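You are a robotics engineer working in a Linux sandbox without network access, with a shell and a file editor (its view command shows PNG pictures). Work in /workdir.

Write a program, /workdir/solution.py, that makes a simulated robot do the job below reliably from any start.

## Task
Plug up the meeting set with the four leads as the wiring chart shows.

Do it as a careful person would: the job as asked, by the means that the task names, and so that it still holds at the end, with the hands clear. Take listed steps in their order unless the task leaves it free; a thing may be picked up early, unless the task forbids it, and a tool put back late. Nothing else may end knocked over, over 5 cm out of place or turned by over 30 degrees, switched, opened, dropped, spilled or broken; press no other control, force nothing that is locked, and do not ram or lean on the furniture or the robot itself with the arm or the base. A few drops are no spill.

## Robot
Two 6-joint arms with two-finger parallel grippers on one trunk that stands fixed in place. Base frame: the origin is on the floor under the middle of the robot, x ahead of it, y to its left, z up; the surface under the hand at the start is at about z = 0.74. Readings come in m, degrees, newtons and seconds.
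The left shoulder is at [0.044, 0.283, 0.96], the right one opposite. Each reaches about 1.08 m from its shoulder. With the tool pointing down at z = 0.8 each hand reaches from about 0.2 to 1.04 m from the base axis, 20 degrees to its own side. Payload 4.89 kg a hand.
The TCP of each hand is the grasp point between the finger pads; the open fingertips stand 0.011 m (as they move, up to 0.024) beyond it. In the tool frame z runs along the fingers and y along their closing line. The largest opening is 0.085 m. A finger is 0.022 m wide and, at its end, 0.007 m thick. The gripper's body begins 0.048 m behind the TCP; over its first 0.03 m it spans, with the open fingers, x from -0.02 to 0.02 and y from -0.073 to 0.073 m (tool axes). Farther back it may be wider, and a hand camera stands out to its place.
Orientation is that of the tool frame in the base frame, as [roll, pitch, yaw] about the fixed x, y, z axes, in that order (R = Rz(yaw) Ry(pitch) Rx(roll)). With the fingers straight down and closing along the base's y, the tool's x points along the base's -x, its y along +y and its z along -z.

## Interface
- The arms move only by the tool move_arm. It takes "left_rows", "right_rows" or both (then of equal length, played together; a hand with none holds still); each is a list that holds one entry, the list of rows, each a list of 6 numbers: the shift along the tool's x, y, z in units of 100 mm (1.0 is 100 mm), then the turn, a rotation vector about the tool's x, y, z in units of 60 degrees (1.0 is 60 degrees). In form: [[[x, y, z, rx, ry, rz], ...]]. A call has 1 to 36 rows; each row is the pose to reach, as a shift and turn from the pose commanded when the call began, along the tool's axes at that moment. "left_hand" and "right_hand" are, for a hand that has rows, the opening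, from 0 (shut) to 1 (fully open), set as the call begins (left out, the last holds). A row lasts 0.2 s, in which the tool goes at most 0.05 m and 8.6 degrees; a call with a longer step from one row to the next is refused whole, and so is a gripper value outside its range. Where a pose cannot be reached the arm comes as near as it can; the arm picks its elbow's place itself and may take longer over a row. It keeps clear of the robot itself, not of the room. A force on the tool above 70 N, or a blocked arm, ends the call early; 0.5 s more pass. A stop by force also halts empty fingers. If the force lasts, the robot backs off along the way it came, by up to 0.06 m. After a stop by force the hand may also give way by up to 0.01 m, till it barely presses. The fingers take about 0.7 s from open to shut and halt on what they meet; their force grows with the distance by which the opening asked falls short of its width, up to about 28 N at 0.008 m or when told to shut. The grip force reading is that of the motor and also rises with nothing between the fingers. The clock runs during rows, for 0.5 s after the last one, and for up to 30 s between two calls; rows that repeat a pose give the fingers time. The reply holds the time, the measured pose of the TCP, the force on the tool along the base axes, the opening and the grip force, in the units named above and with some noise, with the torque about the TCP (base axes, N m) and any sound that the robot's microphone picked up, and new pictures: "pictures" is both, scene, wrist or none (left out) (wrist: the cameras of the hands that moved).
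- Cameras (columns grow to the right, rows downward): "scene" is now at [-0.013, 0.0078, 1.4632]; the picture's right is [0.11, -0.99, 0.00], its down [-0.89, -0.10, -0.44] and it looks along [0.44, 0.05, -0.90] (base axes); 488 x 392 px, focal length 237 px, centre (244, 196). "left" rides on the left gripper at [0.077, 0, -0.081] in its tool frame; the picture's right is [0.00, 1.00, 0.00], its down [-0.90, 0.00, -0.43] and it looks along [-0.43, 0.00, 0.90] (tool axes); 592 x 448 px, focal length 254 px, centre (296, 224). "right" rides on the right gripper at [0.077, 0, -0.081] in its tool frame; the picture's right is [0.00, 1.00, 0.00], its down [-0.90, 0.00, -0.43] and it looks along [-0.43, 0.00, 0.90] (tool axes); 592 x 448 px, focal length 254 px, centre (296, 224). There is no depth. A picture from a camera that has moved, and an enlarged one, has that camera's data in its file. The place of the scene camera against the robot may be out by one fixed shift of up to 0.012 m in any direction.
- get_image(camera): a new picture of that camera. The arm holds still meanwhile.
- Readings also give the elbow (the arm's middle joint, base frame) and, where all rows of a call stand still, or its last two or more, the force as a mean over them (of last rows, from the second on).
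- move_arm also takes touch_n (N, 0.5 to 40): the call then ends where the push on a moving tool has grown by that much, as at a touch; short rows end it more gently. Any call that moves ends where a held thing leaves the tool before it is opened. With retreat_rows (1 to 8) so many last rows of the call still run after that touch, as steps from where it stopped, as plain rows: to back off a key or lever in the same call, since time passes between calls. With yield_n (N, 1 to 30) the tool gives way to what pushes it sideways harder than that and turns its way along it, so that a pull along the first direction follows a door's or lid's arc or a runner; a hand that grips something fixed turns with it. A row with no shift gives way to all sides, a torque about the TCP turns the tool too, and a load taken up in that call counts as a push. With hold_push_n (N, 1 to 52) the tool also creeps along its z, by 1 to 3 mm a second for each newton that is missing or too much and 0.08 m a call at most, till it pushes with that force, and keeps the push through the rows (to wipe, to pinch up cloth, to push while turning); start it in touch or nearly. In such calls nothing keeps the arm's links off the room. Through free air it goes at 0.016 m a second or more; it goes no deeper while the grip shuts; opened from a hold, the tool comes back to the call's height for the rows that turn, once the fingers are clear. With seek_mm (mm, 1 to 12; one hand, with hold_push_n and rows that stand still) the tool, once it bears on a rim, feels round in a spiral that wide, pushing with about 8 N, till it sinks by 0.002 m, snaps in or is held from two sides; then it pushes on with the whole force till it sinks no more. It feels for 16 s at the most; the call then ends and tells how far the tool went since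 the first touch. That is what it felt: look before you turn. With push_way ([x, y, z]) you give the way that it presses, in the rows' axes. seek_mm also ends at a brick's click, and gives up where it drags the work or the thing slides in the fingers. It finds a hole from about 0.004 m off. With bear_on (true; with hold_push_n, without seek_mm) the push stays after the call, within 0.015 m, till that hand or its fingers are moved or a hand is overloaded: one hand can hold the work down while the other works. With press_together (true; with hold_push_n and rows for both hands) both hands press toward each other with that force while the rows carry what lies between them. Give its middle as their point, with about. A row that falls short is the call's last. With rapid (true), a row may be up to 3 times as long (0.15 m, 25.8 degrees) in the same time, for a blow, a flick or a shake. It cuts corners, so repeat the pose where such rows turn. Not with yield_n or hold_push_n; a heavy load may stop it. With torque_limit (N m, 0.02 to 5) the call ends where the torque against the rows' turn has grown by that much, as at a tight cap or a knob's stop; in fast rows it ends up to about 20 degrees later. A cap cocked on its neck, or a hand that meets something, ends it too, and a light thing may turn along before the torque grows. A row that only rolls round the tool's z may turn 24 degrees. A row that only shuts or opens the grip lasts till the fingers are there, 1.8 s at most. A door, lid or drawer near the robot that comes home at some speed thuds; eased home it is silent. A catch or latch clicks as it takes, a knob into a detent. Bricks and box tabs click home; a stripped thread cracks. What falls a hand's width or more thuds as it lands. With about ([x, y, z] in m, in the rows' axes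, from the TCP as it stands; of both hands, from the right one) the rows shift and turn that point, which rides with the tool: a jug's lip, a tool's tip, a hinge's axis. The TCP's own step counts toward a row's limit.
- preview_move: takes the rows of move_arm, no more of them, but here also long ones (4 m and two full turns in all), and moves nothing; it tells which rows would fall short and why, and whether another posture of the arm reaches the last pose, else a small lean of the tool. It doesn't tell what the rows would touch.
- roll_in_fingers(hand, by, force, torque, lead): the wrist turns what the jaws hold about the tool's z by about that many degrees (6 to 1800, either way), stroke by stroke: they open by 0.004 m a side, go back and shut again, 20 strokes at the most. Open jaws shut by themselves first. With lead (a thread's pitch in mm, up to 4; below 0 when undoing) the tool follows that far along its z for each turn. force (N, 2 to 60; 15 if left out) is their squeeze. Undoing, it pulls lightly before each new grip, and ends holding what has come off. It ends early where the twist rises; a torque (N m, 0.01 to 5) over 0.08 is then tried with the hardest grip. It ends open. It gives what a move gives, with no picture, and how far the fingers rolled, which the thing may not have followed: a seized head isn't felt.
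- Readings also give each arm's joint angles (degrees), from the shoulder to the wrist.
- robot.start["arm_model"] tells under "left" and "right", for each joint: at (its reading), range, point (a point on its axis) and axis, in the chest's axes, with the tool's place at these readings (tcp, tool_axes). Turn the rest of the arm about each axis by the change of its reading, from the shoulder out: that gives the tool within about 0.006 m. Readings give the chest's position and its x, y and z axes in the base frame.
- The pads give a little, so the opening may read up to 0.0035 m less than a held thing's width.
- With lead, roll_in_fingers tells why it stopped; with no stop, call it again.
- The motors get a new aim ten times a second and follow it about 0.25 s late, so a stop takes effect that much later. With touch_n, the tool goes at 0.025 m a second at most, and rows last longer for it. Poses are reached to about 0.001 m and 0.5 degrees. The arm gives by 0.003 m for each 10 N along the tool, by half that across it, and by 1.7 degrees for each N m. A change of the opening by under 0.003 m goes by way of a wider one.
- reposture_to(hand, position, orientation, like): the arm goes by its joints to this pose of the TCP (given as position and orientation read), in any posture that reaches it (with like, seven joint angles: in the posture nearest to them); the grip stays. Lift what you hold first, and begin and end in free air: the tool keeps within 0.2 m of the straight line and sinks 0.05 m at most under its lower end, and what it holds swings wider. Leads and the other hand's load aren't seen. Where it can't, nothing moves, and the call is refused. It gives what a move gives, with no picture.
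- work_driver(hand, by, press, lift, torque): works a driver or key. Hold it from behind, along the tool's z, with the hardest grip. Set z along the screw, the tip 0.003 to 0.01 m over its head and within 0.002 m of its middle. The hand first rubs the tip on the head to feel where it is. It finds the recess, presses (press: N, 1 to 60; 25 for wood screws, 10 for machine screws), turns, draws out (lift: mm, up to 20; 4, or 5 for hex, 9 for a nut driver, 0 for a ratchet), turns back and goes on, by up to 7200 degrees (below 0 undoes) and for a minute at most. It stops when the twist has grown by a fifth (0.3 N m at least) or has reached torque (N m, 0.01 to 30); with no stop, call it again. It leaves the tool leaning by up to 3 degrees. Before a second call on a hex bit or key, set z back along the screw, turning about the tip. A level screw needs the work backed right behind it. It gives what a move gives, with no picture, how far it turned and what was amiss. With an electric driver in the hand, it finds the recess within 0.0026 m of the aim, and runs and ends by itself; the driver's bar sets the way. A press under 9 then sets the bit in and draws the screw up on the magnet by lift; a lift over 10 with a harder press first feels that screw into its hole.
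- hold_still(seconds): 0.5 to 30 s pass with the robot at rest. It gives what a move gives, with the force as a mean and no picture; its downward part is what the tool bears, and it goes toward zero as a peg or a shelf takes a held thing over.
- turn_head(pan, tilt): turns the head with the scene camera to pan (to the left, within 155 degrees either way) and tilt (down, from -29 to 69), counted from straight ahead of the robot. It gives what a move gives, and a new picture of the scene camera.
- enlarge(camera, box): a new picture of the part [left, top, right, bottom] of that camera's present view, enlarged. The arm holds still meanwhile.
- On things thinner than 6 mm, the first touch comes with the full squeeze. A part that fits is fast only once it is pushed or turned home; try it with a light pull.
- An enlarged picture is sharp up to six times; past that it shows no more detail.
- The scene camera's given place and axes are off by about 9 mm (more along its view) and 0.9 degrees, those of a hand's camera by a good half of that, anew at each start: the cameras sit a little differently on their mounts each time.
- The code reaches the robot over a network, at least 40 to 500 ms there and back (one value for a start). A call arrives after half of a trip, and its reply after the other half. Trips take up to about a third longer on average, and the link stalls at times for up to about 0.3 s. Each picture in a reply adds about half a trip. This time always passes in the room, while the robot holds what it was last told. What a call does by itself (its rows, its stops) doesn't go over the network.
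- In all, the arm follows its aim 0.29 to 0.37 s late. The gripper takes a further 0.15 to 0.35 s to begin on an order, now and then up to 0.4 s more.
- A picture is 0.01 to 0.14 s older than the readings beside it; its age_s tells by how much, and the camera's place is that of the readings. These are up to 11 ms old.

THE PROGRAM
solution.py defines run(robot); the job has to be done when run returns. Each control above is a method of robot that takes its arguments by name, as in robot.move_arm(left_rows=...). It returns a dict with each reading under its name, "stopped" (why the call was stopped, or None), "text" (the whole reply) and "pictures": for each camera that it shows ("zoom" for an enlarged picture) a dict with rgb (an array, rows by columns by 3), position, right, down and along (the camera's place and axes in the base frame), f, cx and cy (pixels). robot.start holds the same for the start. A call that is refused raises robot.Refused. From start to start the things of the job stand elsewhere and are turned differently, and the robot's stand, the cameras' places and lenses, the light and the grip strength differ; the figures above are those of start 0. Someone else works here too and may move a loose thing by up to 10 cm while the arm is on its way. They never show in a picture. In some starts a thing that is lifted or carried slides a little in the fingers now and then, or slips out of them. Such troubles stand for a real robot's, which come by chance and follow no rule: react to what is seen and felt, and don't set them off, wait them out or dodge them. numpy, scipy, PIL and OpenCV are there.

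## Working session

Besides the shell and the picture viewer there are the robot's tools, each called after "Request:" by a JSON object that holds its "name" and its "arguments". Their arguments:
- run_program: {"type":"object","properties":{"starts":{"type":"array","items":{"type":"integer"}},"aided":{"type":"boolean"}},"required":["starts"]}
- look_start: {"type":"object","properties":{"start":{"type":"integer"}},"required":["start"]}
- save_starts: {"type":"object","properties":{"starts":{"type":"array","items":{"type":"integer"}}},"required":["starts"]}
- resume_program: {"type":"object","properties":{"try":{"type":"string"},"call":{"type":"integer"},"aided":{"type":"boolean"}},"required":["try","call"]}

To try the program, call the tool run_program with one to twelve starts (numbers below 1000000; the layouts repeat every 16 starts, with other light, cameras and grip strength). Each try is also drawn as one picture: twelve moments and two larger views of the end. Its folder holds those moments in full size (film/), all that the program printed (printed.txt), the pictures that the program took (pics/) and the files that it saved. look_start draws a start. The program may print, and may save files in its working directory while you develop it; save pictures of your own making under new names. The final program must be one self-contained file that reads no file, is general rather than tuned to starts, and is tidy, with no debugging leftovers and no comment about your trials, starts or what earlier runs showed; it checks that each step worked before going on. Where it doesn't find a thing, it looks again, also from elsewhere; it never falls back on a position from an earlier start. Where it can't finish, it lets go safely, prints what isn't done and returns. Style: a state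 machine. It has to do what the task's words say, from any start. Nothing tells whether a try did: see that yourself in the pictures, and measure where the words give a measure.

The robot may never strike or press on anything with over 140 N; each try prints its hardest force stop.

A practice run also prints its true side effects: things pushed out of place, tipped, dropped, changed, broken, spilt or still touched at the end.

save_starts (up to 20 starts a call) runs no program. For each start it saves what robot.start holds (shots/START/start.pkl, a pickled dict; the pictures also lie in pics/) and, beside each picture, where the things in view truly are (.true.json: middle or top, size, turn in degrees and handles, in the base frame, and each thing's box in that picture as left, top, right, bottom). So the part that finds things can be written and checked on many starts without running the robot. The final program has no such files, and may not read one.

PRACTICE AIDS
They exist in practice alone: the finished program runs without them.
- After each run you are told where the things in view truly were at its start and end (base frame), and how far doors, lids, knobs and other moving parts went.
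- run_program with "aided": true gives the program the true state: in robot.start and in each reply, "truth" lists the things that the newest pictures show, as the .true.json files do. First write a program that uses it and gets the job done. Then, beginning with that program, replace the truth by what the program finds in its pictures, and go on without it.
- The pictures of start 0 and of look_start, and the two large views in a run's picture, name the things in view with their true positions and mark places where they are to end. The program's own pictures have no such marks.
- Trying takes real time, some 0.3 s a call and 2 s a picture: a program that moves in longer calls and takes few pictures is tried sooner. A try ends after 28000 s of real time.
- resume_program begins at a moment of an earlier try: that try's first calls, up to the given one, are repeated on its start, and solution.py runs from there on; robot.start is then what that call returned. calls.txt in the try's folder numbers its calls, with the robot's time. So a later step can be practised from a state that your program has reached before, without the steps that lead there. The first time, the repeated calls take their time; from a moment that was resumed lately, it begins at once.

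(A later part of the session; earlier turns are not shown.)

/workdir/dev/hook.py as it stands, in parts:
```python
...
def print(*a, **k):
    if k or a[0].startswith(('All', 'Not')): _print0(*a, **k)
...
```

View /workdir/dev/end_036_closeups.png

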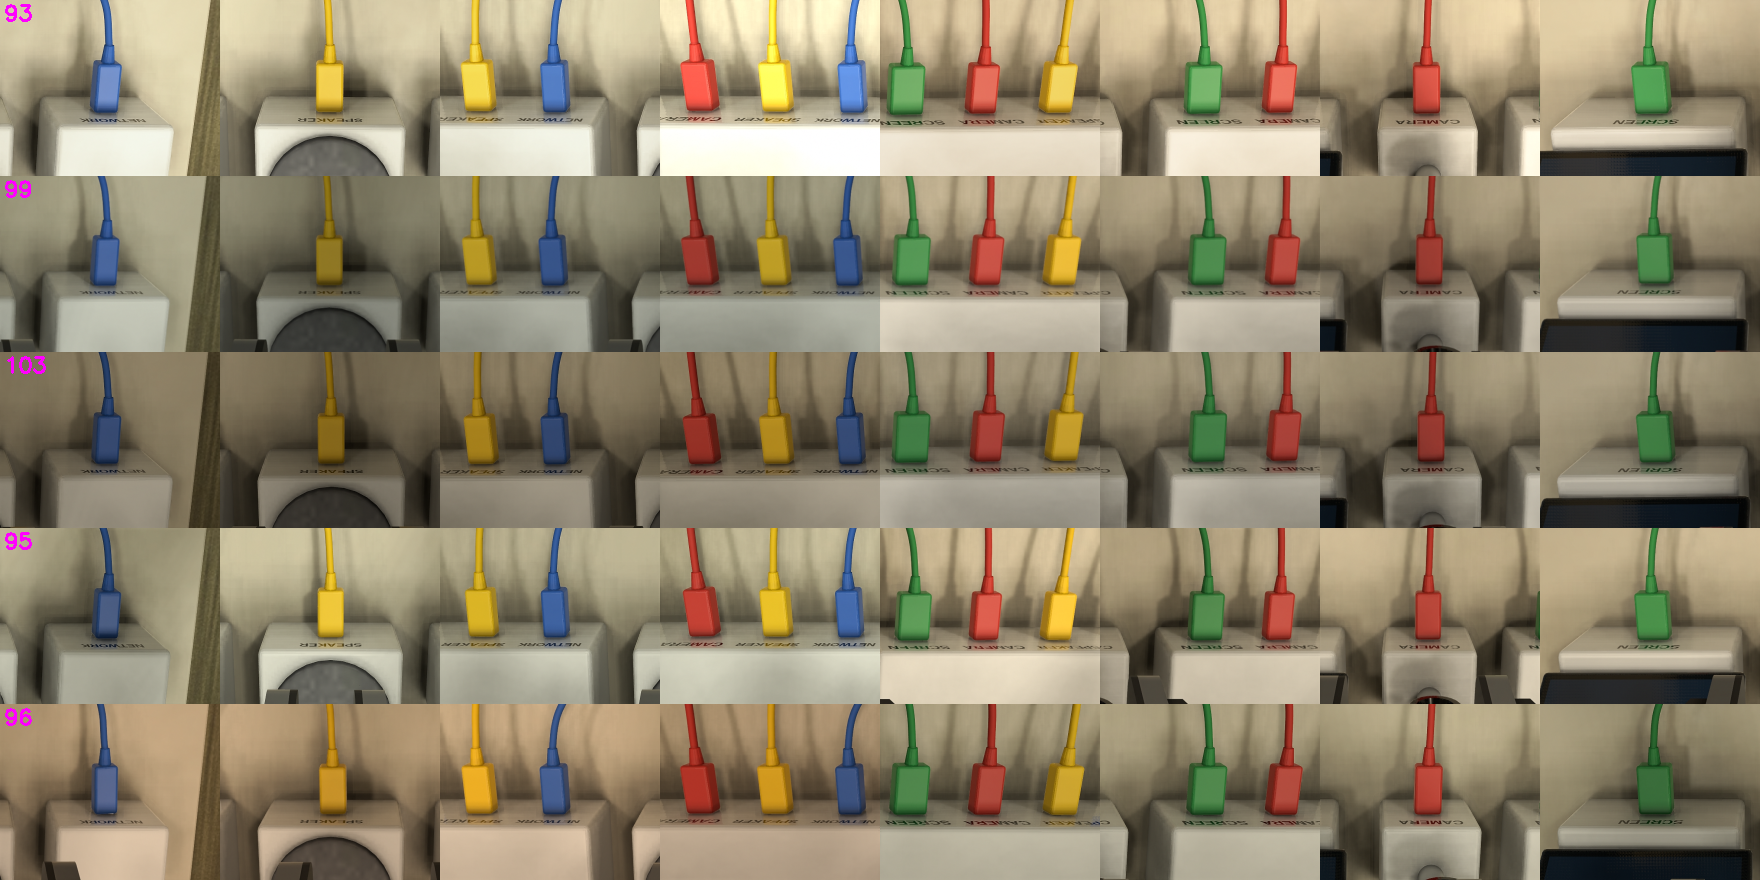

